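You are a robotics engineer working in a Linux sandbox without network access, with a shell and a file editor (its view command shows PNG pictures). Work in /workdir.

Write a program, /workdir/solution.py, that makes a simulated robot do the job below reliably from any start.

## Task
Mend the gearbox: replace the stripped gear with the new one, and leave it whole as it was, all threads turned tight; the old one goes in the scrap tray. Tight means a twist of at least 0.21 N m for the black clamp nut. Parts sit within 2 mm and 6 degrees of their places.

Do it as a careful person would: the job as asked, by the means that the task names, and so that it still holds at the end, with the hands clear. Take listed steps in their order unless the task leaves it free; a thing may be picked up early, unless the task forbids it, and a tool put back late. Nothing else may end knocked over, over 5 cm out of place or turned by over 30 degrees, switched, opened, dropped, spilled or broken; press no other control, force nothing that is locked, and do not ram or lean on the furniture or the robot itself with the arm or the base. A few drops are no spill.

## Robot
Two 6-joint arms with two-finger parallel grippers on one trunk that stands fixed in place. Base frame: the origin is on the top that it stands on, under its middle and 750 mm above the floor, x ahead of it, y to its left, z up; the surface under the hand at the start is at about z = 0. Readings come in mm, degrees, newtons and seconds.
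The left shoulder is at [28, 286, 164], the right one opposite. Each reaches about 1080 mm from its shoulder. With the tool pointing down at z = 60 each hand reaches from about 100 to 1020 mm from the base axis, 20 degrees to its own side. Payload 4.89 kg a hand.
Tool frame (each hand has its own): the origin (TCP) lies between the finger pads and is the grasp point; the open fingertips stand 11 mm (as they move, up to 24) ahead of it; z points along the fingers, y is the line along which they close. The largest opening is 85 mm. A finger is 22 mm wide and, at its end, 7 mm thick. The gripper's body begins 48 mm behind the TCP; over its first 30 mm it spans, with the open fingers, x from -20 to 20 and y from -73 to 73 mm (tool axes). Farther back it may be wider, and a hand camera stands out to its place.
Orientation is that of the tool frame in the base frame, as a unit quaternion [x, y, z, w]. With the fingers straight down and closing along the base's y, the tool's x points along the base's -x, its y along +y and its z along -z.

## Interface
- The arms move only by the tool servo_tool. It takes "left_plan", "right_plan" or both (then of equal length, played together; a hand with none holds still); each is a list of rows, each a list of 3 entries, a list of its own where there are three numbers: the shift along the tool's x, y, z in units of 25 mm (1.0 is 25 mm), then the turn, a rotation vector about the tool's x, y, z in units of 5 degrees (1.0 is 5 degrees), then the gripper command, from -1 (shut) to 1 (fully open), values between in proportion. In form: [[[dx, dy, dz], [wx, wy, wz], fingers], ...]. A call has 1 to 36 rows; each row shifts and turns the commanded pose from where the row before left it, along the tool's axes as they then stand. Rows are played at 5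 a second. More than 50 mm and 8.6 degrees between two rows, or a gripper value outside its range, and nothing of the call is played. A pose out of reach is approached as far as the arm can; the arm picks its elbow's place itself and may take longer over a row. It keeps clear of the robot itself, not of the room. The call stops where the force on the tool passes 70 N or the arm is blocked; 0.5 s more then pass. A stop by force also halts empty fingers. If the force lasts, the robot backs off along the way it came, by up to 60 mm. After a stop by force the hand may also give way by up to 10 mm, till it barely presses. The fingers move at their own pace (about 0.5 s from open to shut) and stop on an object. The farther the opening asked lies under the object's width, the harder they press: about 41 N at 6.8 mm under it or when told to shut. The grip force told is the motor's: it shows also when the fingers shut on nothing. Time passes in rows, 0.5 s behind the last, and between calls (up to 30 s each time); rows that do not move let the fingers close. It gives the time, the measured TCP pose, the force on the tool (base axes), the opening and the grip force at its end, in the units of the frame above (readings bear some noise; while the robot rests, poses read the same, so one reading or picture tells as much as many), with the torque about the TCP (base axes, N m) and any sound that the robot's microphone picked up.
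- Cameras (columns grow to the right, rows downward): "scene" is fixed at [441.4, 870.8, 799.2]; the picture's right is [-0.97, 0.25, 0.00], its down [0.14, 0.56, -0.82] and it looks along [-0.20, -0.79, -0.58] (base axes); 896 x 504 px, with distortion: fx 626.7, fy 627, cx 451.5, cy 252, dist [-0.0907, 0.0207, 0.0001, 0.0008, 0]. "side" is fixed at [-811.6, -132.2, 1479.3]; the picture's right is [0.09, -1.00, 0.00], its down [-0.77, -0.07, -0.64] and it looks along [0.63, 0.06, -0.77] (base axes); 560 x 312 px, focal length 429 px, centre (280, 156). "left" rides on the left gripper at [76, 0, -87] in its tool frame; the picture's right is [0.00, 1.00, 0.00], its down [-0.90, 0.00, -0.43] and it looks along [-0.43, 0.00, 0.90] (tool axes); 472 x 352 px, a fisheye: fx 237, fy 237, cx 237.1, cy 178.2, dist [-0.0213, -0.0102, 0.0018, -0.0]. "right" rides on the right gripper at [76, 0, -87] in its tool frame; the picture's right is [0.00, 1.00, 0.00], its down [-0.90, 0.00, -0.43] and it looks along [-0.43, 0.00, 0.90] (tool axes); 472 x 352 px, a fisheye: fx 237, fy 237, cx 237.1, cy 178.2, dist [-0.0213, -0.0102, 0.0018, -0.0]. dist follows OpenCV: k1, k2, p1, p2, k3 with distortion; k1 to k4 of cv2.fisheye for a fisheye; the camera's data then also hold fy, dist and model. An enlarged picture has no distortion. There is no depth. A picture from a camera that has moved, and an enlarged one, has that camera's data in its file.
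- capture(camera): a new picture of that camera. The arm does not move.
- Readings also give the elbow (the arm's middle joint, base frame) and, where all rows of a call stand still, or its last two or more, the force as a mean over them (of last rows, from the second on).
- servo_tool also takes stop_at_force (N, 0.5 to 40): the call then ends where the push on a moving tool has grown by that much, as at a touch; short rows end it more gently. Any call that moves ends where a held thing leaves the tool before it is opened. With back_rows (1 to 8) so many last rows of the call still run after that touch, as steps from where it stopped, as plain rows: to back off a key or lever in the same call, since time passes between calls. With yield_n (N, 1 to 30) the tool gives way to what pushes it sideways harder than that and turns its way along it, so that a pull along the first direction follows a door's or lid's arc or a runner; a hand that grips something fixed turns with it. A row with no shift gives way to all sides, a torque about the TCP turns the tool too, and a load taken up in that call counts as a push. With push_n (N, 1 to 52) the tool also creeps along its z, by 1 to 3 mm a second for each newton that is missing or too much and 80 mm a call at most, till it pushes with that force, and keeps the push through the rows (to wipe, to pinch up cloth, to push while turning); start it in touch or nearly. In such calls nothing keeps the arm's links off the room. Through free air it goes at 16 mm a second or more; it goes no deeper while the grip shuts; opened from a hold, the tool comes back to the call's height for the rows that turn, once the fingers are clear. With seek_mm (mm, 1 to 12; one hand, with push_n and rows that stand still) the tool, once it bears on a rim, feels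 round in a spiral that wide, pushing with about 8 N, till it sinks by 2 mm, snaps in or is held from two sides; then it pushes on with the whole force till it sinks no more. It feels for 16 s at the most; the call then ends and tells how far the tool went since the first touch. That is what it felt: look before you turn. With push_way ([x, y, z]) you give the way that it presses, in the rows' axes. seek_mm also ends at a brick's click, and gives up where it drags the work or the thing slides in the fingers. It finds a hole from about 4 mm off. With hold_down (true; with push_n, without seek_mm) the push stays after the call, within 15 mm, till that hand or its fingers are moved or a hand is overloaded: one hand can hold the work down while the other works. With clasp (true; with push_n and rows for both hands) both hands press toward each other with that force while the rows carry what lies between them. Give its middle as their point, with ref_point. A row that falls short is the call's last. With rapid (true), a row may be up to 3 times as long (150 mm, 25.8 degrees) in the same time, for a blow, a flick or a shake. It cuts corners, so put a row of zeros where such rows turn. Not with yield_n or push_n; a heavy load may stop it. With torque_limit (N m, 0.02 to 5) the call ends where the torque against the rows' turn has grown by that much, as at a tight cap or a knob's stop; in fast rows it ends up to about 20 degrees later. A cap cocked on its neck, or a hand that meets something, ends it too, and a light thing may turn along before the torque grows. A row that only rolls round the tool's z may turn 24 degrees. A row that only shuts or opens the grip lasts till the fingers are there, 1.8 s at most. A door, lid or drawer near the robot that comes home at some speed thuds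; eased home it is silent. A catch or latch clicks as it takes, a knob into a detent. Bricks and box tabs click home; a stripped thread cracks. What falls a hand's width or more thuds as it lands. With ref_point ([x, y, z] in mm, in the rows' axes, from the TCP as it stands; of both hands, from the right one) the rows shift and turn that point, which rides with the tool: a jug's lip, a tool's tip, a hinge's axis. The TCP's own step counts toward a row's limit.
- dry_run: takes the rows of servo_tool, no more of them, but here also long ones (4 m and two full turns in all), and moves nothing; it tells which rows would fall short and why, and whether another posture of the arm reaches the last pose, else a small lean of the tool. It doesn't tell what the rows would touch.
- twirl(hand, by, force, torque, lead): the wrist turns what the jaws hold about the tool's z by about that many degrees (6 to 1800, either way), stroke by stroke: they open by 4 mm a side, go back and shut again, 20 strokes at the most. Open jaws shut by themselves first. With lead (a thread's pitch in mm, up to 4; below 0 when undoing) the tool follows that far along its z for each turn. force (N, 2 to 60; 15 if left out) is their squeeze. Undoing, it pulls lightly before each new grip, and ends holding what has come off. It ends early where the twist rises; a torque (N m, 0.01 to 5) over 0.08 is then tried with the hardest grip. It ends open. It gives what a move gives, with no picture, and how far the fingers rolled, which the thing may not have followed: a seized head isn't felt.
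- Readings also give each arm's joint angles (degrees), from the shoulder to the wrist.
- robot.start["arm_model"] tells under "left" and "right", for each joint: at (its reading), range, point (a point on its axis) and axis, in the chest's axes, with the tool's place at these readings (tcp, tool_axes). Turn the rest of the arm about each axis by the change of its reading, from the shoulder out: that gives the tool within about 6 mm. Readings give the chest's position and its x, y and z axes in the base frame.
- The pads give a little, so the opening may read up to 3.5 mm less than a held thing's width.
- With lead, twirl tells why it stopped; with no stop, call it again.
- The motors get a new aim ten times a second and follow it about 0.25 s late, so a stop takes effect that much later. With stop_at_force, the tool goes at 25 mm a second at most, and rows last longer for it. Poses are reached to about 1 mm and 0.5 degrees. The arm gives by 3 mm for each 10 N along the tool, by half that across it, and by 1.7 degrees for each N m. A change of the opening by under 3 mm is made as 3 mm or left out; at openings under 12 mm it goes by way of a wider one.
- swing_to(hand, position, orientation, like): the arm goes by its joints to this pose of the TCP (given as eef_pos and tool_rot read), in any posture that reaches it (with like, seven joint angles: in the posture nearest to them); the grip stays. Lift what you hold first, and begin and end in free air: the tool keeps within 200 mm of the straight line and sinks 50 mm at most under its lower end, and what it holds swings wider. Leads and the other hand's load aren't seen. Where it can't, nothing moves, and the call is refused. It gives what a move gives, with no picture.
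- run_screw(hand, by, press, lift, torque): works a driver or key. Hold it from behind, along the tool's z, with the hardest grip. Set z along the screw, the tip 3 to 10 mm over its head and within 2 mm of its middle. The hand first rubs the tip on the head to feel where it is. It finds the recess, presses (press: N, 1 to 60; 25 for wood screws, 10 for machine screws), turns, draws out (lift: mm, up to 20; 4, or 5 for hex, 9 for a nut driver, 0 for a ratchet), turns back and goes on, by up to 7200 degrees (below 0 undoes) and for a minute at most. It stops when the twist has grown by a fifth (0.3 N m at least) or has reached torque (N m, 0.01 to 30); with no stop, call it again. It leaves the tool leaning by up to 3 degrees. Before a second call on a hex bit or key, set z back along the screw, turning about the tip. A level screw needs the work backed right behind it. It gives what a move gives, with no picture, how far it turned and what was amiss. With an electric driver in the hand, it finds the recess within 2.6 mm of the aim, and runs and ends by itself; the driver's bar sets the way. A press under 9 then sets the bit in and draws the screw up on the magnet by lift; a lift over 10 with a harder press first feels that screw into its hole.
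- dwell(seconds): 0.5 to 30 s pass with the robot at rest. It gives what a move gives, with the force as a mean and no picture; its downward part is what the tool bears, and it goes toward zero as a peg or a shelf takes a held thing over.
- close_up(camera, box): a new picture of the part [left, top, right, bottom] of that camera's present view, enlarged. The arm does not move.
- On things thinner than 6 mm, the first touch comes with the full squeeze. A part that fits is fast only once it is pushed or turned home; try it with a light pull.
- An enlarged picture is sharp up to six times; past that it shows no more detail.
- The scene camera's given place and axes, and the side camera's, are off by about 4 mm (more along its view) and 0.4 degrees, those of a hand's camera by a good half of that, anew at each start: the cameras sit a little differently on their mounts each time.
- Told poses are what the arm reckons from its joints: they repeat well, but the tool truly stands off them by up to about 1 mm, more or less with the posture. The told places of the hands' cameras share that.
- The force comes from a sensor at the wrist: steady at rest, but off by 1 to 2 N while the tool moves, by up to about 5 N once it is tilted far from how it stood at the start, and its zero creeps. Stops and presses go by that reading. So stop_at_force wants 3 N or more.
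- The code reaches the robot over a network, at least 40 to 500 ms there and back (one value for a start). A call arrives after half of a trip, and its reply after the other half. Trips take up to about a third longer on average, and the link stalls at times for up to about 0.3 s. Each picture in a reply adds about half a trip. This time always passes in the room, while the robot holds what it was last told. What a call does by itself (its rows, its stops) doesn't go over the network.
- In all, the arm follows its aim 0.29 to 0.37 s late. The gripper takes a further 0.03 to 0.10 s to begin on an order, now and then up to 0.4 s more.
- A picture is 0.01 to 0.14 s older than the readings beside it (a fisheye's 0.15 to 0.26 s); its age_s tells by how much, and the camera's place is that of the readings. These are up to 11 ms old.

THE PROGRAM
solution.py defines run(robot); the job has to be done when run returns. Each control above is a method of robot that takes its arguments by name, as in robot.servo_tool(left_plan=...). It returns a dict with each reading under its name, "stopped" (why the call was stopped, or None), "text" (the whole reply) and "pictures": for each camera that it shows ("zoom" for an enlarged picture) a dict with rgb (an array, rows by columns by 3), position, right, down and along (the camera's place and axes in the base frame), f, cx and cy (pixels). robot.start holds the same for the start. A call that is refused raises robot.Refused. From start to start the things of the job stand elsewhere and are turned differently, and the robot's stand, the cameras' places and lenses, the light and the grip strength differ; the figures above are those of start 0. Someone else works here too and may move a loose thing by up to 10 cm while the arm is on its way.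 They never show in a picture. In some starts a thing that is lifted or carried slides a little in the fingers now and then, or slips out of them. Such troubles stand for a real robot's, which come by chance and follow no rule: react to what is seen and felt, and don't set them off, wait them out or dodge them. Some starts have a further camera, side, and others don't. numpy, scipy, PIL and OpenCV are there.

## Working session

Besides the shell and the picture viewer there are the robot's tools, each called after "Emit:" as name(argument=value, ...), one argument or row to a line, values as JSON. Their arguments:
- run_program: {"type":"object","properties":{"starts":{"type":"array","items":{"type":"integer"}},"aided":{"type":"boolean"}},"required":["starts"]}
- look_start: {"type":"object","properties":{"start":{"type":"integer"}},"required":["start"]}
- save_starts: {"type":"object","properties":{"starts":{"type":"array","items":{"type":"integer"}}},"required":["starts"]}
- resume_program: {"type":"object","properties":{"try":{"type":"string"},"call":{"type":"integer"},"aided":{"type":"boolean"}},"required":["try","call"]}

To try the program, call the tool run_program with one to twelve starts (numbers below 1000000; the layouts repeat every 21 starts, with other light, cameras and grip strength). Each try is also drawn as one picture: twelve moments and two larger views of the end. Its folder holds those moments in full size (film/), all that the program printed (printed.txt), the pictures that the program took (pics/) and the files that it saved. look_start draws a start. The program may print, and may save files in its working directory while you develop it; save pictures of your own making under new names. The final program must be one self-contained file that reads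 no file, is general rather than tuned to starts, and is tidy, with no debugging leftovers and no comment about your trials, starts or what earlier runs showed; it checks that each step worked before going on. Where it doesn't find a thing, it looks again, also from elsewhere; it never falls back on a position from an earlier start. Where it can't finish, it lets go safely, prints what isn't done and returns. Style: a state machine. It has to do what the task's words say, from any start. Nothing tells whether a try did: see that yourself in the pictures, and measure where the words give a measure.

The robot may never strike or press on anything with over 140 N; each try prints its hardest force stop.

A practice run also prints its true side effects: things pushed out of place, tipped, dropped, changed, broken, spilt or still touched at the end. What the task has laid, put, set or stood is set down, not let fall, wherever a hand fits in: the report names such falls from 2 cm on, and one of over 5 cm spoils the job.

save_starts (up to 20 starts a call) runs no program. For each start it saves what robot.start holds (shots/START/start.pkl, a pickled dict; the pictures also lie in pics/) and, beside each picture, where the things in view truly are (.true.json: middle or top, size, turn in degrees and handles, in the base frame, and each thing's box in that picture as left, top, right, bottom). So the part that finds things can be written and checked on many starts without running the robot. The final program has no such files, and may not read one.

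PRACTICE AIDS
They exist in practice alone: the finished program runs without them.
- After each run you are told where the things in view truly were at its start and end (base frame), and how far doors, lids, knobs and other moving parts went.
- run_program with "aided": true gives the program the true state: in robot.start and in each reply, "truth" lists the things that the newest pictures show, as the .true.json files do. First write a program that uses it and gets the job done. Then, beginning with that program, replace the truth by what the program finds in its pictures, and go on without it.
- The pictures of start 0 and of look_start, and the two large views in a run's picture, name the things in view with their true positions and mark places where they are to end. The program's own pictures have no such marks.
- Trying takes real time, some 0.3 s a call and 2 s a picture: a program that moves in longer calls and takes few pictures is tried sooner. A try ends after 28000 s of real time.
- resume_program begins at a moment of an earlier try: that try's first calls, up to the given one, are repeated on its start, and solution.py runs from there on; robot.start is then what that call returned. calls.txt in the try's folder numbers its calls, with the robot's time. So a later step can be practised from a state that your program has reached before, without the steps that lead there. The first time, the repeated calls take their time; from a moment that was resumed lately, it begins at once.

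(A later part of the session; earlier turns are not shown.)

```bash
cd /workdir && cat src/a_geometry.py src/b_view.py src/c_edges.py
```

```text
"""Mends the gearbox: takes it apart, swaps the stripped gear for the new one and builds it up again.

Lengths are in mm and angles in degrees. Poses are 4 x 4 matrices in the base frame unless their name says
otherwise; a part's own frame has its origin where its axis meets its underside.
"""
import itertools
from dataclasses import dataclass

import cv2
import numpy as np
from scipy import fft, ndimage
from scipy.spatial.transform import Rotation

UP = np.array([0.0, 0.0, 1.0])


# ---------------------------------------------------------------------------------------------- geometry

def shift(x=0.0, y=0.0, z=0.0):
    pose = np.eye(4)
    pose[:3, 3] = x, y, z
    return pose


def turn(x=0.0, y=0.0, z=0.0):
    pose = np.eye(4)
    pose[:3, :3] = cv2.Rodrigues(np.radians(np.array([x, y, z], float)))[0]
    return pose


def tipping(start, end):
    """The least turn that takes one direction to another."""
    across = np.cross(start, end) + [1e-8, 0, 0]
    return turn(*unit(across) * np.degrees(np.arctan2(length(across), start @ end)))


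def upright(point, yaw=0.0):
    return shift(*point) @ turn(z=yaw)


def inverse(pose):
    return np.linalg.inv(pose)


def carried(pose, points):
    return np.asarray(points, float) @ pose[:3, :3].T + pose[:3, 3]


def turn_of(pose):
    return Rotation.from_matrix(pose[:3, :3]).as_rotvec(degrees=True)


def bearing(vector):
    return float(np.degrees(np.arctan2(vector[1], vector[0])))


def heading(angle):
    angle = np.radians(angle)
    return np.stack([np.cos(angle), np.sin(angle), np.zeros_like(angle)], -1)


def yaw_of(pose):
    return bearing(pose[:3, 0])


def tilt_of(pose):
    return float(np.degrees(np.arccos(np.clip(pose[2, 2], -1, 1))))


def wrap(angle, period=360.0):
    return (angle + period / 2) % period - period / 2


def length(vector):
    return np.linalg.norm(vector, axis=-1)


def unit(vector):
    return vector / np.maximum(length(vector), 1e-9)[..., None]


def apart(a, b):
    """The level distance between two poses."""
    return float(length(a[:2, 3] - b[:2, 3]))


# ---------------------------------------------------------------------------------------------- pictures

def fingertip(opening):
    """How far the fingertips stand ahead of the TCP at this opening."""
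    return float(np.interp(opening, [0, 28, 36, 50, 68, 85], [24.0, 23.7, 22.8, 20.7, 16.8, 11.0]))


class View:
    """A hand camera's picture, with the poses of the camera and of its hand."""

    def __init__(self, data, mount_error, tool, opening):
        self.data = data
        self.rgb = data["rgb"]
        self.told = shift(*data["position"])
        axes = np.column_stack([data["right"], data["down"], data["along"]])
        self.told[:3, :3] = Rotation.from_matrix(axes).as_matrix()
        self.pose = self.told @ mount_error
        self.tool, self.opening = tool, opening
        self.screens = []
        self.tone = cv2.GaussianBlur(np.log(self.rgb.astype(np.float32) + 25), (0, 0), 0.8)

    @property
    def eye(self):
        return self.pose[:3, 3]

    def pixels(self, local):
        """Where points, given in the camera's frame, lie in the picture."""
        flat, depth = local[..., :2], local[..., 2:]
        if self.data.get("model") == "fisheye":
            off_axis = np.maximum(length(flat), 1e-9)[..., None]
            angle = np.minimum(np.arctan2(off_axis, depth), 1.5)
            flat = flat / off_axis * angle * np.polyval([*self.data["dist"][::-1], 1], angle ** 2)
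        else:
            flat = flat / np.maximum(depth, 1.0)
        focal = [self.data["f"], self.data.get("fy", self.data["f"])]
        return flat * focal + [self.data["cx"] - 0.5, self.data["cy"] - 0.5]

    def project(self, points):
        return self.pixels(carried(inverse(self.pose), points))

    def scale(self, point):
        """Pixels to the millimetre at this point."""
        return self.data["f"] / length(np.asarray(point) - self.eye)

    def sees(self, points):
        """Which points lie in the picture, hidden neither by the gripper nor by a disc listed in screens."""
        local = carried(inverse(self.pose), points)
        spot = self.pixels(local)
        seen = ((spot > 3) & (spot < np.array(self.rgb.shape[1::-1]) - 4)).all(-1)
        seen &= local[..., 2] > 0.53 * length(local)
        to_tool = inverse(self.tool)
        tip = fingertip(self.opening)
        for x, reach, thickness in ((11, tip + 1, 11), (0, tip + 1, 11), (-11, tip + 1, 11), (8, tip - 22, 30),
                                    (-8, tip - 22, 30), (18, tip - 38, 50), (-18, tip - 38, 50)):
            before, hit = self._crossing(to_tool, points, 0, x)
            side = np.abs(hit[..., 1]) - self.opening / 2
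            finger = (side > -1) & (side < thickness) & (hit[..., 2] < reach)
            seen &= ~(before & (finger | (hit[..., 2] < -42)))
        for pose, radius in self.screens:
            before, hit = self._crossing(inverse(pose), points, 2, 0)
            seen &= ~(before & (length(hit) < radius))
        return seen

    def _crossing(self, to_frame, points, axis, level):
        """Where the rays to points cross a coordinate plane of a frame, and whether they do so on their way."""
        eye = carried(to_frame, self.eye)
        ray = carried(to_frame, points) - eye
        share = (level - eye[axis]) / np.where(np.abs(ray[..., axis]) < 1e-6, 1e-6, ray[..., axis])
        return (share > 0) & (share < 0.997), eye + ray * share[..., None]

    def sample(self, image, points):
        spot = self.project(points).astype(np.float32)
        return cv2.remap(image, spot[..., 0], spot[..., 1], cv2.INTER_LINEAR, borderMode=cv2.BORDER_REPLICATE)


def grid(centre, half, step):
    """A level grid of points that reaches half (one length, or one each for x and y) from its centre."""
    counts = np.round(np.broadcast_to(half, 2) / step)
    x, y = np.meshgrid(*(np.arange(-count, count + 1) * step for count in counts), indexing="ij")
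    return np.dstack([x, y, np.zeros_like(x)]) + centre


# ---------------------------------------------------------------------------------------------- outlines
# An outline is an array of edge points, each given by three vectors: its place, the way in which the edge runs,
# and the side from which it shows.

BACKLASH, ADDENDUM, DEDENDUM = 0.11, 1.74, 2.48


def edges(points, tangents, sides=UP):
    return np.stack(np.broadcast_arrays(points, tangents, sides), 1)


def from_beside(outline):
    return edges(outline[:, 0], outline[:, 1], np.cross(outline[:, 1], UP))


def from_beneath(outline):
    return edges(outline[:, 0], outline[:, 1], -UP)


def placed(pose, outline):
    return outline @ pose[:3, :3].T + np.outer([1, 0, 0], pose[:3, 3])


def circle(radius, z, x=0.0):
    outward = heading(np.linspace(0, 360, int(24 + 2.5 * radius), endpoint=False))
    return edges(outward * radius + [x, 0, z], np.cross(UP, outward))


def teeth(count, z, phase=0.0):
    """The face of an involute gear of module 2, whose pitch radius equals its count; a tooth points along phase."""
    def involute(radius):
        pressure = np.arccos(np.minimum(1, count * np.cos(np.radians(20)) / radius))
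        return np.tan(pressure) - pressure

    def flank(radius, side):
        half = (np.pi / 2 - BACKLASH) / count + involute(count) - involute(radius)
        return radius * heading(side * np.degrees(half))

    points = [(count + ADDENDUM) * heading(0), (count - DEDENDUM) * heading(180 / count)]
    tangents = [heading(90), heading(90 + 180 / count)]
    for radius, side in itertools.product(count + np.array([-1.6, -0.3, 0.9]), (1, -1)):
        points.append(flank(radius, side))
        tangents.append(side * unit(points[-1] - flank(radius + 0.05, side)))
    tooth = edges(points, tangents)
    return np.vstack([placed(upright(z * UP, phase + 360 * k / count), tooth) for k in range(count)])


def rectangle(long, wide, z, x=0.0, corner=12.0, spacing=3.0):
    """The straight sides of a rectangle with round corners."""
    sides = []
    for angle, reach, span in ((0, long, wide), (90, wide, long), (180, long, wide), (270, wide, long)):
        along = np.arange(corner - span / 2, span / 2 - corner + 0.1, spacing)
        sides.append(placed(upright([x, 0, 0], angle), edges([[reach / 2, y, z] for y in along], heading(90))))
    return np.vstack(sides)


def nudge(step):
    return shift(*step[:3]) @ turn(*step[3:])


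def facing(eye, outline):
    return (unit(eye - outline[:, 0]) * outline[:, 2]).sum(1) > 0.05


def visible(view, outline, pose):
    there = placed(pose, outline)
    return outline[view.sees(there[:, 0]) & facing(view.eye, there)]


def edge_frames(view, outline):
    """Where an outline's points lie in a picture, and the directions across its edge there."""
    spots = view.project(outline[:, 0])
    along = unit(view.project(outline[:, 0] + 0.2 * outline[:, 1]) - spots)
    return spots, along[:, ::-1] * [1, -1]


def find_edges(view, spots, across, reach):
    """For each spot the offset in pixels of the likeliest edge within reach, and that edge's strength."""
    steps = np.arange(-np.ceil(reach) - 1.5, np.ceil(reach) + 1.6, 0.5)
    line = (spots[:, None] + steps[None, :, None] * across[:, None]).astype(np.float32)
    profile = sum(cv2.remap(view.tone, *np.moveaxis(line + np.float32(k * across[:, None, ::-1] * [1, -1]), -1, 0),
                            cv2.INTER_CUBIC, borderMode=cv2.BORDER_REPLICATE) for k in (-1, 0, 1)) / 3
    slope = length(profile[:, 2:] - profile[:, :-2])
    before, here, after, steps = slope[:, :-2], slope[:, 1:-1], slope[:, 2:], steps[2:-2]
    merit = np.sqrt(here) * ((here >= before) & (here > after)) * np.exp(-(steps / reach) ** 2)
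    pick = np.arange(len(spots)), merit.argmax(1)
    bend = np.minimum(before[pick] - 2 * here[pick] + after[pick], -1e-6)
    offset = steps[pick[1]] + np.clip(0.25 * (before[pick] - after[pick]) / bend, -0.25, 0.25)
    return offset, here[pick] * (merit[pick] > 0)


def match(view, outline, pose, reach):
    """Pairs the visible points of a part's outline with edges: gives points, edge spots, directions, weights."""
    outline = visible(view, outline, pose)
    if len(outline) < 6:
        return None
    spots, across = edge_frames(view, placed(pose, outline))
    scale = view.scale(carried(pose, outline[:, 0].mean(0)))
    offset, strength = find_edges(view, spots, across, max(2.0, reach * scale))
    weight = strength ** 2 / (strength ** 2 + 0.035 ** 2)
    return outline[:, 0], spots + across * offset[:, None], across, weight, scale


def fit(views, outline, pose, leeway, reaches=(1.5, 0.8, 0.5, 0.4), mount_leeway=None):
    """Moves a pose until the outline lies on the views' edges.

    leeway tells how far each of the pose's six values may be off, in its own frame. With mount_leeway the
    error of the camera's mount is fitted too, and given as well.
    """
    spread = np.array([*leeway, *(mount_leeway or [0] * 6)], float)
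    free = np.flatnonzero(spread)
    step = np.zeros(12)
    cameras = [view.pose for view in views]

    def misses(step, pairs):
        part, mount = pose @ nudge(step[:6]), nudge(step[6:])
        return np.concatenate([((view.pixels(carried(inverse(camera @ mount) @ part, points)) - found) * across).sum(1)
                               for view, camera, (points, found, across, _, _) in pairs])

    for reach in reaches:
        pairs = [(view, camera, match(view, outline, pose @ nudge(step[:6]), reach))
                 for view, camera in zip(views, cameras)]
        pairs = [pair for pair in pairs if pair[2]]
        if not pairs:
            break
        trust = np.concatenate([pair[2][3] for pair in pairs])
        slack = np.concatenate([np.full(len(pair[2][3]), max(0.5, 0.35 * reach * pair[2][4])) for pair in pairs])
        miss = misses(step, pairs)
        slopes = np.column_stack([(misses(step + 0.01 * np.eye(12)[k], pairs) - miss) / 0.01 for k in free])
        change = np.zeros(len(free))
        for _ in range(6):
            weighted = slopes.T * trust / (slack ** 2 + (miss + slopes @ change) ** 2) / 3
            change = -np.linalg.solve(weighted @ slopes + np.diag(spread[free] ** -2),
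                                      weighted @ miss + step[free] / spread[free] ** 2)
        step[free] += change
        for view, camera in zip(views, cameras):
            view.pose = camera @ nudge(step[6:])
    fitted = pose @ nudge(step[:6])
    return (fitted, nudge(step[6:])) if mount_leeway else fitted


def edge_map(tone, blur, faint):
    """A picture's edges as complex numbers: the size tells how clear, the angle twice the way they run."""
    tone = cv2.GaussianBlur(tone, (0, 0), blur)
    slope = (cv2.Sobel(tone, -1, 0, 1) - 1j * cv2.Sobel(tone, -1, 1, 0)) / 8
    strongest = cv2.dilate((np.abs(slope) ** 2).sum(2), np.ones((3, 3)))
    return (slope ** 2).sum(2) / (strongest + faint ** 2)


def agreement(view, outline, pose):
    """How well an outline lies on a picture's edges: about 0 where it is not, 0.5 to 0.8 where it is."""
    shown = placed(pose, visible(view, outline, pose))
    if len(shown) < 6:
        return 0.0
    spots, across = edge_frames(view, shown)
    found = edge_map(view.tone, max(0.9, 0.2 * view.scale(shown[:, 0].mean(0))), 0.004)
    found = ndimage.map_coordinates(found, spots.T[::-1], order=1)
    wanted = -(across @ [1, 1j]) ** 2
    return float((found.conj() * (wanted - wanted.mean())).real.sum() / max(len(shown), 0.15 * len(outline)))


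def edge_field(views, points, step):
    """The views' edges on a plane grid, with angles that count from its first axis to its second."""
    total, count = 0, 0
    for view in views:
        cell = step * view.scale(points.mean((0, 1)))
        tone = view.sample(cv2.GaussianBlur(view.tone, (0, 0), max(0.3, 0.5 * cell)), points)
        seen = cv2.resize(view.sees(points[::4, ::4]).astype(np.float32), points.shape[1::-1])
        total, count = total - seen * edge_map(tone, 0.7, 0.025).conj(), count + seen
    return total / np.maximum(count, min(len(views), 1.5))


def search(views, outline, guess, half, step, yaws, most=1):
    """Slides and turns an outline in the plane of a guessed pose; gives the best places as (score, pose)."""
    shapes = [placed(turn(z=yaw), outline) for yaw in yaws]
    shapes = [shape[facing(views[0].eye, placed(guess, shape))] for shape in shapes]
    margin = int(length(outline[:, 0, :2]).max() / step) + 2
    points = grid(0, np.add(half, margin * step), step)
    size = [fft.next_fast_len(n) for n in points.shape[:2]]
    layer = 2 * step
    levels = np.unique(np.round(np.vstack(shapes)[:, 0, 2] / layer))
    fields = [fft.fft2(edge_field(views, carried(guess, points + level * layer * UP), step), size) for level in levels]
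    inside = np.s_[margin:points.shape[0] - margin, margin:points.shape[1] - margin]
    best, best_yaw = np.full(points[inside].shape[:2], -1.0), np.zeros(points[inside].shape[:2])
    for yaw, shape in zip(yaws, shapes):
        spectrum = np.zeros(size, np.complex64)
        for level, level_field in zip(levels, fields):
            spots, tangents, _ = shape[np.round(shape[:, 0, 2] / layer) == level, :, :2].transpose(1, 2, 0)
            stamp = np.zeros(size, np.complex64)
            np.add.at(stamp, tuple(np.round(spots / step).astype(int)), (tangents[0] + 1j * tangents[1]) ** 2)
            spectrum += level_field * fft.fft2(stamp).conj()
        score = fft.ifft2(spectrum).real[inside] / max(len(shape), 1)
        best_yaw[score > best] = yaw
        best = np.maximum(best, score)
    return [(best[peak], guess @ upright(points[inside][peak], best_yaw[peak])) for peak in peaks(best, margin, most)]


def peaks(scores, spacing, most):
    """Where the highest local maxima lie."""
    found = np.argwhere(scores == ndimage.maximum_filter(scores, spacing))
    return sorted(map(tuple, found), key=lambda peak: -scores[peak])[:most]


def directions(count, lowest=-1.0):
    """Directions spread evenly from straight up to a lowest upward part."""
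    z = np.linspace(1, lowest, count)[:, None]
    return np.sqrt(1 - z ** 2) * heading(137.508 * np.arange(count)) + z * UP


def rim_clues(view, cells, ways, toothed):
    """For each way and cell, how much a picture suggests a rim there. Teeth show as edges that run all ways."""
    def spread(image, mm):
        return ndimage.gaussian_filter(image, mm * scale)

    scale, spots = view.scale(cells.mean((0, 1, 2))), view.project(cells)
    found = edge_map(view.tone, 0.3 * scale, 0.025 / scale)
    common = spread(found, 1.7)
    clues = spread(np.abs(found), 1.7) - np.abs(common) if toothed else common / (np.abs(common) + 0.2)
    clues = ndimage.map_coordinates(clues - spread(clues, 6), np.moveaxis(spots, -1, 0)[::-1], order=1)
    if toothed:
        return clues
    slopes = np.stack([(view.project(cells + axis) - spots) @ [1, 1j] for axis in np.eye(3)], -1) / scale
    shadows = ((slopes @ way) ** 2 for way in ways)
    return np.array([np.float32((clues.conj() * shadow).real / np.maximum(np.abs(shadow), 0.5)) for shadow in shadows])


def hunt(views, rims, toothed, centre, half, step):
    """Searches a box over the table for a part's round rims at any tilt; gives its likeliest poses."""
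    margin = int(length(rims[:, 0]).max() / step) + 1
    ticks = [middle + step * np.arange(-reach // step - margin, reach // step + margin + 1)
             for middle, reach in zip(centre, half)]
    cells = np.stack(np.meshgrid(*ticks, indexing="ij"), -1)
    ways = directions(1 if toothed else 40, 0.0)
    clues = np.zeros((len(ways), *cells.shape[:3]), np.float32)
    for view in views:
        clues += rim_clues(view, cells, ways, toothed)
    clues[..., ticks[2] < -1.5 * step] = -1
    inside = cells[(slice(margin, -margin),) * 3]
    found = []
    for axes in np.split(directions(120), 6):
        scores = np.zeros((len(axes), *inside.shape[:3]), np.float32)
        for score, axis in zip(scores, axes):
            shape = placed(tipping(UP, axis), rims)
            shown = sum(facing(view.eye - centre, shape) for view in views) > len(views) / 3
            for point, tangent, _ in shape[shown]:
                corner = np.round(point / step).astype(int) + margin
                score += clues[np.abs(ways @ tangent).argmax()][tuple(map(slice, corner, corner + score.shape))]
            score /= np.sqrt(max(shown.sum(), 1))
        found += [shift(*inside[peak]) @ tipping(UP, axes[scores[(..., *peak)].argmax()])
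                  for peak in peaks(scores.max(0), 7, 5)]
    return found
```

```bash
cd /workdir && cat src/d_things.py src/e_arm.py src/f_hand.py
```

```text
# ---------------------------------------------------------------------------------------------- things

@dataclass(eq=False)
class Thing:
    """Something on the table. Its box is centred `middle` along x; discs (radius, z) hide what lies behind."""
    name: str
    size: tuple
    outline: np.ndarray = None
    discs: tuple = ()
    period: float = 360.0
    middle: float = 0.0
    pose: np.ndarray = None

    def distance(self, points):
        """How far points lie outside the box; below zero inside."""
        local = carried(inverse(self.pose @ shift(self.middle, 0, self.size[2] / 2)), points)
        beyond = np.abs(local) - np.array(self.size) / 2
        return length(np.maximum(beyond, 0)) + np.minimum(beyond.max(-1), 0)

    def level_distance(self, points):
        return self.distance(np.asarray(points) * [1, 1, 0] + (self.pose[2, 3] + self.size[2] / 2) * UP)

    def balls(self):
        """Balls that fill the footprint, in the thing's own frame."""
        long, wide = (np.linspace(10 - span / 2, span / 2 - 10, int(span / 20) + 1) for span in self.size[:2])
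        return np.array([[self.middle + x, y, 10, 10] for x in long for y in wide])


@dataclass(eq=False)
class Grasp:
    """The tool's pose in a part's frame, and how wide the part is between the fingers."""
    tool: np.ndarray
    width: float
    lean: float


@dataclass(eq=False)
class Part(Thing):
    """A part of the gearbox. The fingers take it where it is `width` across, their tips `bite` over its foot.

    Its place is "case", "table", "scrap" or "hand" when all is well, and "lost" or "askew" when not.
    """
    rims: np.ndarray = None
    underside: np.ndarray = None
    seat: tuple = (0, 0, 0)
    width: float = 0.0
    bite: float = 0.0
    foot_width: float = 0.0
    most_lean: int = 15
    grasp_yaws: tuple = tuple(range(0, 360, 30))
    seat_yaws: tuple = (0, 90, 180, 270)
    place: str = "case"

    @property
    def toothed(self):
        return 0 < self.period < 360

    def centre(self, pose):
        return carried(pose, self.size[2] / 2 * UP)

    def screens(self, pose):
        return [(pose @ shift(z=z), radius) for radius, z in self.discs]

    def grasp(self, yaw, lean=0.0):
        ledge = self.size[1] > self.width
        tips = (self.bite + 11 * ledge * np.sin(np.radians(abs(lean)))) * UP
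        return Grasp(pointing_down(tips, yaw, lean) @ shift(z=-fingertip(self.width)), self.width, lean)

    def foot_grasp(self, yaw, lean):
        tips = (5 * np.sin(np.radians(abs(lean))) - 9) * UP
        tool = turn(x=180) @ pointing_down(tips, yaw, lean) @ shift(z=-fingertip(self.foot_width))
        return Grasp(tool, self.foot_width, lean)

    def grasps(self, most_lean):
        """The grasps that come from above, as the part lies now."""
        ways = list(itertools.product(self.grasp_yaws, range(-most_lean, most_lean + 1, 15)))
        grasps = [self.grasp(yaw, lean) for yaw, lean in ways if abs(lean) <= 30 or self.size[2] > 25]
        grasps += [self.foot_grasp(yaw, lean) for yaw, lean in ways if self.foot_width]
        return [grasp for grasp in grasps if tilt_of(self.pose @ grasp.tool) > 128]


def wheel_rims(count, top):
    return np.vstack([circle(count, 7), circle(12, top), from_beneath(circle(count, 1))])


def middle_gear(name, place):
    return Part(name, (60, 60, 20.2), np.vstack([teeth(28, 8, 180 / 28), teeth(12, 20.2), circle(4.1, 20.2)]),
                discs=((29, 0), (29, 8), (13, 20.2)), period=90, rims=wheel_rims(28, 20.2),
                underside=from_beneath(np.vstack([teeth(28, 0, 180 / 28), circle(4.1, 0)])), seat=(-16, 0, 54.3),
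                width=26.6, bite=10.8, foot_width=59.3, grasp_yaws=tuple(range(15, 360, 30)), place=place)


def output_gear():
    return Part("output gear", (76, 76, 33), np.vstack([teeth(36, 8, 5), circle(11.8, 32.5), circle(4.05, 33)]),
                discs=((37, 0), (37, 8), (12, 20), (11, 32.5)), period=10, rims=wheel_rims(36, 33),
                underside=from_beneath(np.vstack([teeth(36, 0, 5), circle(4.1, 0)])), seat=(32, 0, 65),
                width=24, bite=13, foot_width=75.3)


def clear_cover():
    boss = np.vstack([circle(18.8, 15.55), circle(12.2, 16)])
    outline = np.vstack([rectangle(156, 92, 3.7, -32, spacing=4), boss, circle(3.45, 4, -48)])
    return Part("cover", (156, 92, 16), outline, discs=((18.5, 4), (18.5, 15.55)), middle=-32,
                rims=np.vstack([boss, from_beside(circle(19, 4))]), underside=from_beneath(outline), seat=(32, 0, 76),
                width=38, bite=6, seat_yaws=(0,))


def clamp_nut():
    top, bottom, foot = circle(14.75, 25), circle(14.85, 14.8), circle(7.3, 0)
    outline = np.vstack([top, from_beside(bottom), circle(3.25, 26)])
    underside = np.vstack([from_beside(np.vstack([top, foot])), from_beneath(np.vstack([bottom, foot, circle(4, 0)]))])
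    return Part("clamp nut", (30, 30, 26), outline, discs=((7, 0), (7, 7), (14.5, 14.8), (14.5, 25)), period=0,
                rims=np.vstack([outline, underside]), underside=underside, seat=(-16, 0, 80),
                width=30, bite=15, foot_width=15, most_lean=0, seat_yaws=tuple(range(0, 360, 30)))


class Bench:
    """The things of the job and where they are."""
    TRAY_FLOOR, CASE_FLOOR = 4.0, 54.0

    def __init__(self):
        shafts = np.vstack([circle(3.0, 67.2, -56), circle(2.0, 86.7, -16), circle(3.05, 90.1, 32), circle(9, 65, 32)])
        self.case = Thing("gearbox", (170, 104, 90), np.vstack([shafts, rectangle(147.8, 84.5, 76, corner=6)]))
        self.scrap = Thing("scrap tray", (150, 130, 51), rectangle(149, 129, 24))
        self.spares = Thing("spares tray", (150, 130, 41), rectangle(149, 129, 14))
        self.pinion = Part("pinion", (27, 27, 10), teeth(12, 10), ((13, 10),), period=30, seat=(-56, 0, 54.2))
        self.old = middle_gear("stripped gear", "case")
        self.new = middle_gear("new gear", "lost")
        self.output, self.cover, self.nut = output_gear(), clear_cover(), clamp_nut()
        self.parts = [self.pinion, self.old, self.new, self.output, self.cover, self.nut]
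        self.case.pose = np.eye(4)
        for part in self.inside():
            part.pose = shift(*part.seat)

    def inside(self):
        return [part for part in self.parts if part.place == "case"]

    def standing(self):
        """The things whose places are known and that no hand holds."""
        parts = [part for part in self.parts if part.place not in ("hand", "lost")]
        return [self.case, self.scrap, self.spares, *parts]

    def move_case(self, pose):
        for part in self.inside():
            part.pose = pose @ inverse(self.case.pose) @ part.pose
        self.case.pose = pose

    def case_outline(self, with_gears=True):
        parts = [placed(inverse(self.case.pose) @ part.pose, part.outline) for part in self.inside()
                 if with_gears or not part.toothed]
        return np.vstack([self.case.outline, *parts])

    def case_sketch(self):
        """The gearbox as it looks from too far to make out teeth."""
        rounds = [circle(radius, part.seat[2] + z, part.seat[0]) for part in self.inside()
                  for radius, z in part.discs if z > 7]
        return np.vstack([rectangle(155, 91, 77, spacing=4), *rounds])

    def screens(self):
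        return [screen for part in self.inside() for screen in part.screens(part.pose)]

    def clutter(self, part):
        """Points on all that the fingers may meet around a part."""
        floor = self.nut.seat[2] if self.cover.place == "case" else self.CASE_FLOOR
        sheets = [grid(part.pose[:3, 3] * [1, 1, 0], 70, 5), carried(self.case.pose, grid(floor * UP, (75, 45), 5))]
        return np.vstack([sheet.reshape(-1, 3) for sheet in sheets]
                         + [carried(thing.pose, thing.outline[:, 0]) for thing in self.standing() if thing is not part])

    def is_seated(self, part):
        off = inverse(self.case.pose @ shift(*part.seat)) @ part.pose
        return length(off[:3, 3]) < 1.6 and tilt_of(off) < 4 and (part is not self.cover or abs(yaw_of(off)) < 2.5)

    def sort_in(self, part):
        """Works out the place of a part that was found again, and levels its pose where it stands flat."""
        x, y, z = part.pose[:3, 3]
        if self.is_seated(part):
            part.place, z = "case", part.seat[2]
        elif tilt_of(part.pose) * part.size[0] < 150 and z < self.TRAY_FLOOR + 2:
            in_scrap = part is self.old and self.scrap.level_distance([x, y, z]) < -10
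            part.place, z = "scrap" if in_scrap else "table", self.TRAY_FLOOR * (z > self.TRAY_FLOOR / 2)
        else:
            part.place = "askew"
            return
        part.pose = upright([x, y, z], yaw_of(part.pose))

    def seats(self, part):
        """The poses in which a part sits in the case, a gear in mesh with the one that drives it."""
        phase = 0.0
        if part in (self.new, self.output):
            driver, count = (self.pinion, 28) if part is self.new else (self.new, 36)
            phase = -wrap(yaw_of(driver.pose) - yaw_of(self.case.pose), 30) * 12 / count
        return [self.case.pose @ upright(part.seat, phase + yaw) for yaw in part.seat_yaws]


def table_in(view):
    """Marks the bare table in a picture from high above: its largest smooth area of one tint."""
    def slope(image):
        return np.hypot(cv2.Sobel(image, -1, 1, 0), cv2.Sobel(image, -1, 0, 1)) / 8

    def largest(mask):
        labels = ndimage.label(ndimage.binary_opening(mask, iterations=3))[0]
        return labels == 1 + np.bincount(labels.ravel(), minlength=2)[1:].argmax()

    tone = cv2.GaussianBlur(view.tone, (0, 0), 0.9)
    light = tone.mean(2)
    tint = cv2.GaussianBlur(tone - light[..., None], (0, 0), 1.0)
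    smooth = (np.hypot(slope(light), 3 * length(slope(tint))) < 0.028) & (view.rgb.max(2) > 25)
    table = largest(smooth)
    return largest(table & (length(tint - np.median(tint[table], 0)) < 0.13) & (light > np.median(light[table]) - 0.75))


class Room:
    """Where the table is bare and where the air above it is free. What has not been seen free counts as taken."""
    CELL, TALLEST, BEHIND_STAND, WALLS = 10.0, 280.0, -80.0, (-190.0, 650.0)

    def __init__(self):
        self.floor = grid([170, 0, 0], (580, 1000), self.CELL)
        self.cells = self.floor[:, :, None] + np.arange(0, self.TALLEST + 100, self.CELL)[:, None] * UP
        self.seen_free = self.cells[..., 2] > self.TALLEST
        self.steepest = np.full(self.floor.shape[:2], np.inf)
        self.open_above = np.zeros(self.floor.shape[:2], bool)
        self.update([])

    def add(self, view):
        table = np.pad(table_in(view)[1:-1, 1:-1], 1).astype(np.float32)
        free = view.sample(table, self.cells.reshape(len(self.cells), -1, 3)).reshape(self.seen_free.shape) > 0.5
        self.seen_free |= free
        slant = np.where(view.sees(self.floor), length((self.floor - view.eye)[..., :2]) / view.eye[2], np.inf)
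        self.open_above = np.where(slant < self.steepest, free[..., 0], self.open_above)
        self.steepest = np.minimum(slant, self.steepest)

    def update(self, known):
        """Works out the distances to all that is neither free nor one of the known things."""
        harmless = np.any([self.open_above] + [thing.level_distance(self.floor) < 30 for thing in known], 0)
        taken = ~self.seen_free & ~harmless[..., None]
        edt = ndimage.distance_transform_edt
        self.distances = self.CELL * np.where(taken, 0.5 - edt(taken), edt(~taken) - 0.5)
        self.bare = self.CELL * (edt(self.seen_free[..., 0] & ~taken.any(2)) - 0.5)
        self.back = self._back_wall()

    def _back_wall(self):
        """A stand at the table's edge has the room behind it; where the table goes on, a wall may close it off."""
        x = self.floor[:, 0, 0]
        edge = x[(x < 0) & ((self.bare > 0).sum(1) < 12)].max(initial=x[0]) + self.CELL
        return edge + 12 if edge < self.BEHIND_STAND else self.WALLS[0]

    def _look_up(self, table, points):
        index = np.moveaxis((points - self.floor[0, 0]) / self.CELL, -1, 0)[:table.ndim]
        return ndimage.map_coordinates(table, index, order=1, mode="nearest")

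    def gaps(self, balls):
        return np.minimum(self._look_up(self.distances, balls[..., :3]), self.WALLS[1] - balls[..., 0]) - balls[..., 3]

    def bare_radius(self, points):
        return self._look_up(self.bare, points)


# ---------------------------------------------------------------------------------------------- the arm's shape
# Bodies are sets of balls: arrays whose last axis holds x, y, z and the radius.

UPPER_ARM, FOREARM, ROLL_LIMIT = 425.0, 392.0, 170.0


def pointing_down(point, yaw=0.0, lean=0.0):
    """A tool pose whose camera looks along yaw; a lean tips the fingers toward the camera's side."""
    return upright(point, yaw) @ turn(y=180 + lean)


def shoulder_of(side):
    return np.array([60.0, 420.0 * side, 164.0])


def rod(start, end, radius, count):
    centres = np.linspace(start, end, count, axis=-2)
    return np.concatenate([centres, np.full_like(centres[..., :1], radius)], -1)


def riding(tools, balls):
    """Balls that are fixed in the tool frame, at each of several tool poses."""
    centres = np.einsum("nij,kj->nki", tools[:, :3, :3], balls[:, :3]) + tools[:, None, :3, 3]
    return np.dstack([centres, np.broadcast_to(balls[:, 3], centres.shape[:2])])


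def gap(a, b):
    squares = ((a[..., :, None, :3] - b[..., None, :, :3]) ** 2).sum(-1)
    return (np.sqrt(squares) - a[..., :, None, 3] - b[..., None, :, 3]).min((-2, -1))


MAST = np.vstack([rod([0, 0, 0], [0, 0, 30], 45, 2), rod([-70, 0, 90], [25, 0, 90], 30, 5),
                  rod([0, 0, 100], [-148, 0, 700], 22, 30)])
GRIPPER = np.vstack([rod([0, 0, -140], [0, 0, -90], 43, 3), rod([55, 0, -99], [80, 0, -99], 19, 2),
                     rod([0, -50, -62], [0, 50, -62], 21, 5)])


class Posture:
    """Where an arm's links are at each of several tool poses."""

    def __init__(self, side, tools):
        shoulder, axis = shoulder_of(side), tools[:, :3, 2]
        wrist = tools[:, :3, 3] - 242 * axis
        away = wrist - shoulder
        radius = length(away[:, :2])
        self.swing = np.degrees(np.arctan2(away[:, 1], away[:, 0]) + side * np.arcsin(134 / np.maximum(radius, 134)))
        out = heading(self.swing)
        inward = side * np.cross(out, UP)
        link = unit((axis * out).sum(1)[:, None] * UP - axis[:, 2:] * out)
        bend = wrist - 100 * link
        ahead, above = ((bend - shoulder) * out).sum(1), (bend - shoulder)[:, 2]
        span = np.hypot(ahead, above)
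        cosine = (UPPER_ARM ** 2 + span ** 2 - FOREARM ** 2) / (2 * UPPER_ARM * span)
        slope = (np.arctan2(ahead, above) - np.arccos(np.clip(cosine, -1, 1)))[:, None]
        elbow = shoulder + UPPER_ARM * (np.sin(slope) * out + np.cos(slope) * UP)
        self.roll = np.degrees(np.arctan2((link * tools[:, :3, 1]).sum(1), -(link * tools[:, :3, 0]).sum(1)))
        self.slack = np.min([UPPER_ARM + FOREARM - 8 - span, radius - 165, 5 * (ROLL_LIMIT - np.abs(self.roll)),
                             300 * (0.92 - np.abs((axis * inward).sum(1)))], 0)
        base = np.broadcast_to(shoulder, out.shape)
        self.root = np.hstack([rod(base - 100 * UP, base + 20 * UP, 60, 3),
                               rod(base + 38 * inward, base + 158 * inward, 60, 4),
                               rod(base + 138 * inward, elbow + 138 * inward, 50, 11)])
        self.middle = np.hstack([rod(elbow + 27 * inward, elbow + 147 * inward, 55, 3),
                                 rod(elbow + 7 * inward, bend - 127 * inward, 40, 10),
                                 rod(bend - 147 * inward, bend - 7 * inward, 42, 4)])
        self.end = np.hstack([rod(bend - 10 * link, bend + 110 * link, 42, 4),
                              rod(wrist - 20 * axis, wrist + 100 * axis, 42, 4), riding(tools, GRIPPER)])
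        self.whole = np.hstack([self.root, self.middle, self.end])


# ---------------------------------------------------------------------------------------------- hands

WIDE_OPEN, SHUT = 85.0, 0.0


class Trouble(Exception):
    """A step did not go as planned."""


class Missing(Trouble):
    """A thing is not where it was thought to be."""

    def __init__(self, thing):
        super().__init__(f"the {thing.name} is not where it was expected")
        self.thing = thing


def between(start, goal, pace=45.0, roll=0.0):
    """Poses a row apart from start to goal. Of the ways round the tool's axis it takes the one nearest to roll."""
    tilt = turn_of(tipping(start[:3, 2], goal[:3, 2]))
    twist = roll + wrap(yaw_of(inverse(turn(*tilt) @ start) @ goal) - roll)
    way = goal[:3, 3] - start[:3, 3]
    count = int(max(length(way) / pace, np.hypot(length(tilt), twist) / 8.3)) + 1
    facing_only = shift(*-start[:3, 3]) @ start
    return [shift(*start[:3, 3] + share * way) @ turn(*share * tilt) @ facing_only @ turn(z=share * twist)
            for share in np.arange(1, count + 1) / count]


def raised(pose, by):
    return shift(z=by) @ pose


def finger_balls(opening):
    return np.vstack([rod([0, side * (opening / 2 + 12), -40], [0, side * opening / 2, fingertip(opening) - 11], 11, 4)
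                      for side in (1, -1)])


def finger_room(tool, width, points):
    """How far points stay from fingers that come down on something this wide."""
    x, y, z = carried(inverse(tool), points).T
    behind = fingertip(width) - z
    return np.max([np.abs(x) - 11, np.abs(y) - width / 2 - 14 - 0.3 * behind, -behind], 0).min()


class Hand:
    """One arm with its gripper and camera. `aim` is the commanded pose of the tool and `tool` the measured one."""

    def __init__(self, robot, name):
        self.robot, self.name, self.side = robot, name, 1 if name == "left" else -1
        self.read(robot.start)
        self.aim, self.spread = self.tool, min(self.opening, WIDE_OPEN)
        self.load = self.hold = None
        self.mount_error, self.calibrated = np.eye(4), False
        self.lens = self.view_of(robot.start["pictures"][name])

    def read(self, reply):
        self.tool = shift(*reply[f"{self.name}_eef_pos"])
        self.tool[:3, :3] = Rotation.from_quat(reply[f"{self.name}_tool_rot"]).as_matrix()
        self.opening = reply[f"{self.name}_opening"]
        self.force = np.array(reply[f"{self.name}_wrist_force"])
        self.twist = reply[f"{self.name}_wrist_torque"][2]

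    def posture(self, tool=None):
        return Posture(self.side, (self.aim if tool is None else tool)[None])

    def rows(self, track):
        steps = [inverse(before) @ after for before, after in zip([self.aim, *track], track)]
        fingers = min(self.spread / WIDE_OPEN * 2 - 1, 1.0)
        return {f"{self.name}_plan": [[np.round(step[:3, 3] / 25, 6).tolist(), np.round(turn_of(step) / 5, 6).tolist(),
                                       fingers] for step in steps]}

    def can_follow(self, track):
        sparse = track[::-(len(track) // 36 + 1)][::-1]
        return "fall short" not in self.robot.dry_run(**self.rows(sparse))["text"]

    def follow(self, track, **options):
        """Plays a track of poses, one to a row. Tells whether the call was stopped on the way."""
        for first in range(0, len(track), 36):
            start, rows = self.aim, track[first:first + 36]
            reply = self.robot.servo_tool(**self.rows(rows), **options)
            self.read(reply)
            stopped = reply["stopped"]
            self.aim = self.tool if stopped or "push_n" in options else rows[-1]
            if stopped and "row's line" in stopped:
                line = [pose for a, b in zip([start, *rows], rows) for pose in between(a, b, 0.2)]
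                self.aim = min(line, key=lambda pose: length(pose[:3, 3] - self.tool[:3, 3]))
            if self.load and self.spread == SHUT and self.opening < 3:
                self.lose_load(start)
            if stopped:
                return True
        return False

    def lose_load(self, start):
        """Notes that the held part has fallen, a little way back from where the hand has stopped."""
        part, back = self.load, (start - self.tool)[:3, 3]
        point = (self.tool @ self.hold)[:3, 3] + unit(back) * min(length(back) / 2, 50)
        part.pose, part.place, self.load = shift(*point[:2]), "lost", None
        raise Trouble(f"the {part.name} slipped out of the fingers")

    def grip(self, part, width):
        """Shuts the fingers on a part; opens them again if what they close on is not as wide as it should be."""
        self.set_fingers(SHUT)
        if abs(self.opening - width) > 3:
            self.set_fingers(max(self.opening, width) + 12)
            return False
        self.load, self.hold = part, inverse(self.tool) @ part.pose
        self.hold[1, 3] = 0
        return True

    def let_go(self):
        self.set_fingers(self.opening + 12)
        self.load = None

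    def go(self, track):
        if self.follow(track + track[-1:]):
            raise Trouble(f"the {self.name} arm was stopped on its way")

    def move(self, goal, pace=45.0):
        self.go(between(self.aim, goal, pace))

    def feel(self, goal, force, pace=2.0):
        """Moves until something resists; tells whether it did."""
        return self.follow(between(self.aim, goal, pace) + [goal], stop_at_force=force)

    def press(self, track, force, **options):
        self.follow(track, push_n=force, push_way=np.round(-self.aim[2, :3], 4).tolist(), **options)

    def roll(self, angle, advance=0.0, **options):
        count = int(abs(angle) / 23.5) + 1
        shares = np.arange(1, count + 1) / count
        return self.follow([self.aim @ upright(share * advance * UP, share * angle) for share in shares], **options)

    def draw_up(self, height):
        """Rises gently to a height; where something catches, eases off and wiggles. Tells whether it got there."""
        for wiggle in (2, -4, 4, -2):
            if self.aim[2, 3] > height - 1 or not self.feel(raised(self.aim, height - self.aim[2, 3]), 5, 5):
                return True
            for _ in range(5):
                if self.force[2] < -4.5:
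                    self.move(raised(self.aim, -2))
            self.roll(wiggle)
        return False

    def set_fingers(self, spread):
        self.spread = spread
        self.follow([self.aim])

    def settle(self, goal, within=(0.25, 0.25, 1.0)):
        """Brings the tool in free air closer to a nearby goal than the arm's least step, by small detours."""
        for _ in range(5):
            off, turned = self.tool[:3, 3] - self.aim[:3, 3], turn_of(inverse(self.aim) @ self.tool)
            self.aim = shift(*off - off.clip(-0.3, 0.3)) @ self.aim @ turn(*turned - turned.clip(-0.2, 0.2))
            miss = self.tool[:3, 3] - goal[:3, 3]
            wide = np.abs(miss) > within
            if not wide.any() and length(turn_of(inverse(goal) @ self.tool)) < 0.5:
                return
            self.go([shift(*-2 * np.sign(miss) * wide) @ goal, goal])

    def tips(self):
        """The fingers and their load, as balls in the tool frame."""
        if not self.load:
            return finger_balls(self.spread)
        return np.vstack([finger_balls(self.opening), riding(self.hold[None], self.load.balls())[0]])

    def body(self, tools=None):
        """The whole arm as balls, at its aim or at each of several tool poses."""
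        tools = self.aim[None] if tools is None else tools
        return np.hstack([Posture(self.side, tools).whole, riding(tools, self.tips())])

    def view_of(self, picture):
        view = View(picture, self.mount_error, self.tool, self.opening)
        view.screens = self.load.screens(self.tool @ self.hold) if self.load else []
        return view

    def look(self):
        return self.view_of(self.robot.capture(camera=self.name)["pictures"][self.name])

    def look_at(self, point, half):
        """An enlarged picture of what lies within `half` of a point."""
        local = carried(inverse(self.lens.told) @ self.lens.tool @ inverse(self.tool), point)
        size = np.array(self.lens.rgb.shape[1::-1])
        reach = int(np.clip(self.lens.data["f"] * np.arctan(half / length(local)), 30, size[1] / 2))
        centre = np.clip(self.lens.pixels(local), reach, size - reach).astype(int)
        box = np.concatenate([centre - reach, centre + reach]).tolist()
        return self.view_of(self.robot.close_up(camera=self.name, box=box)["pictures"]["zoom"])
```

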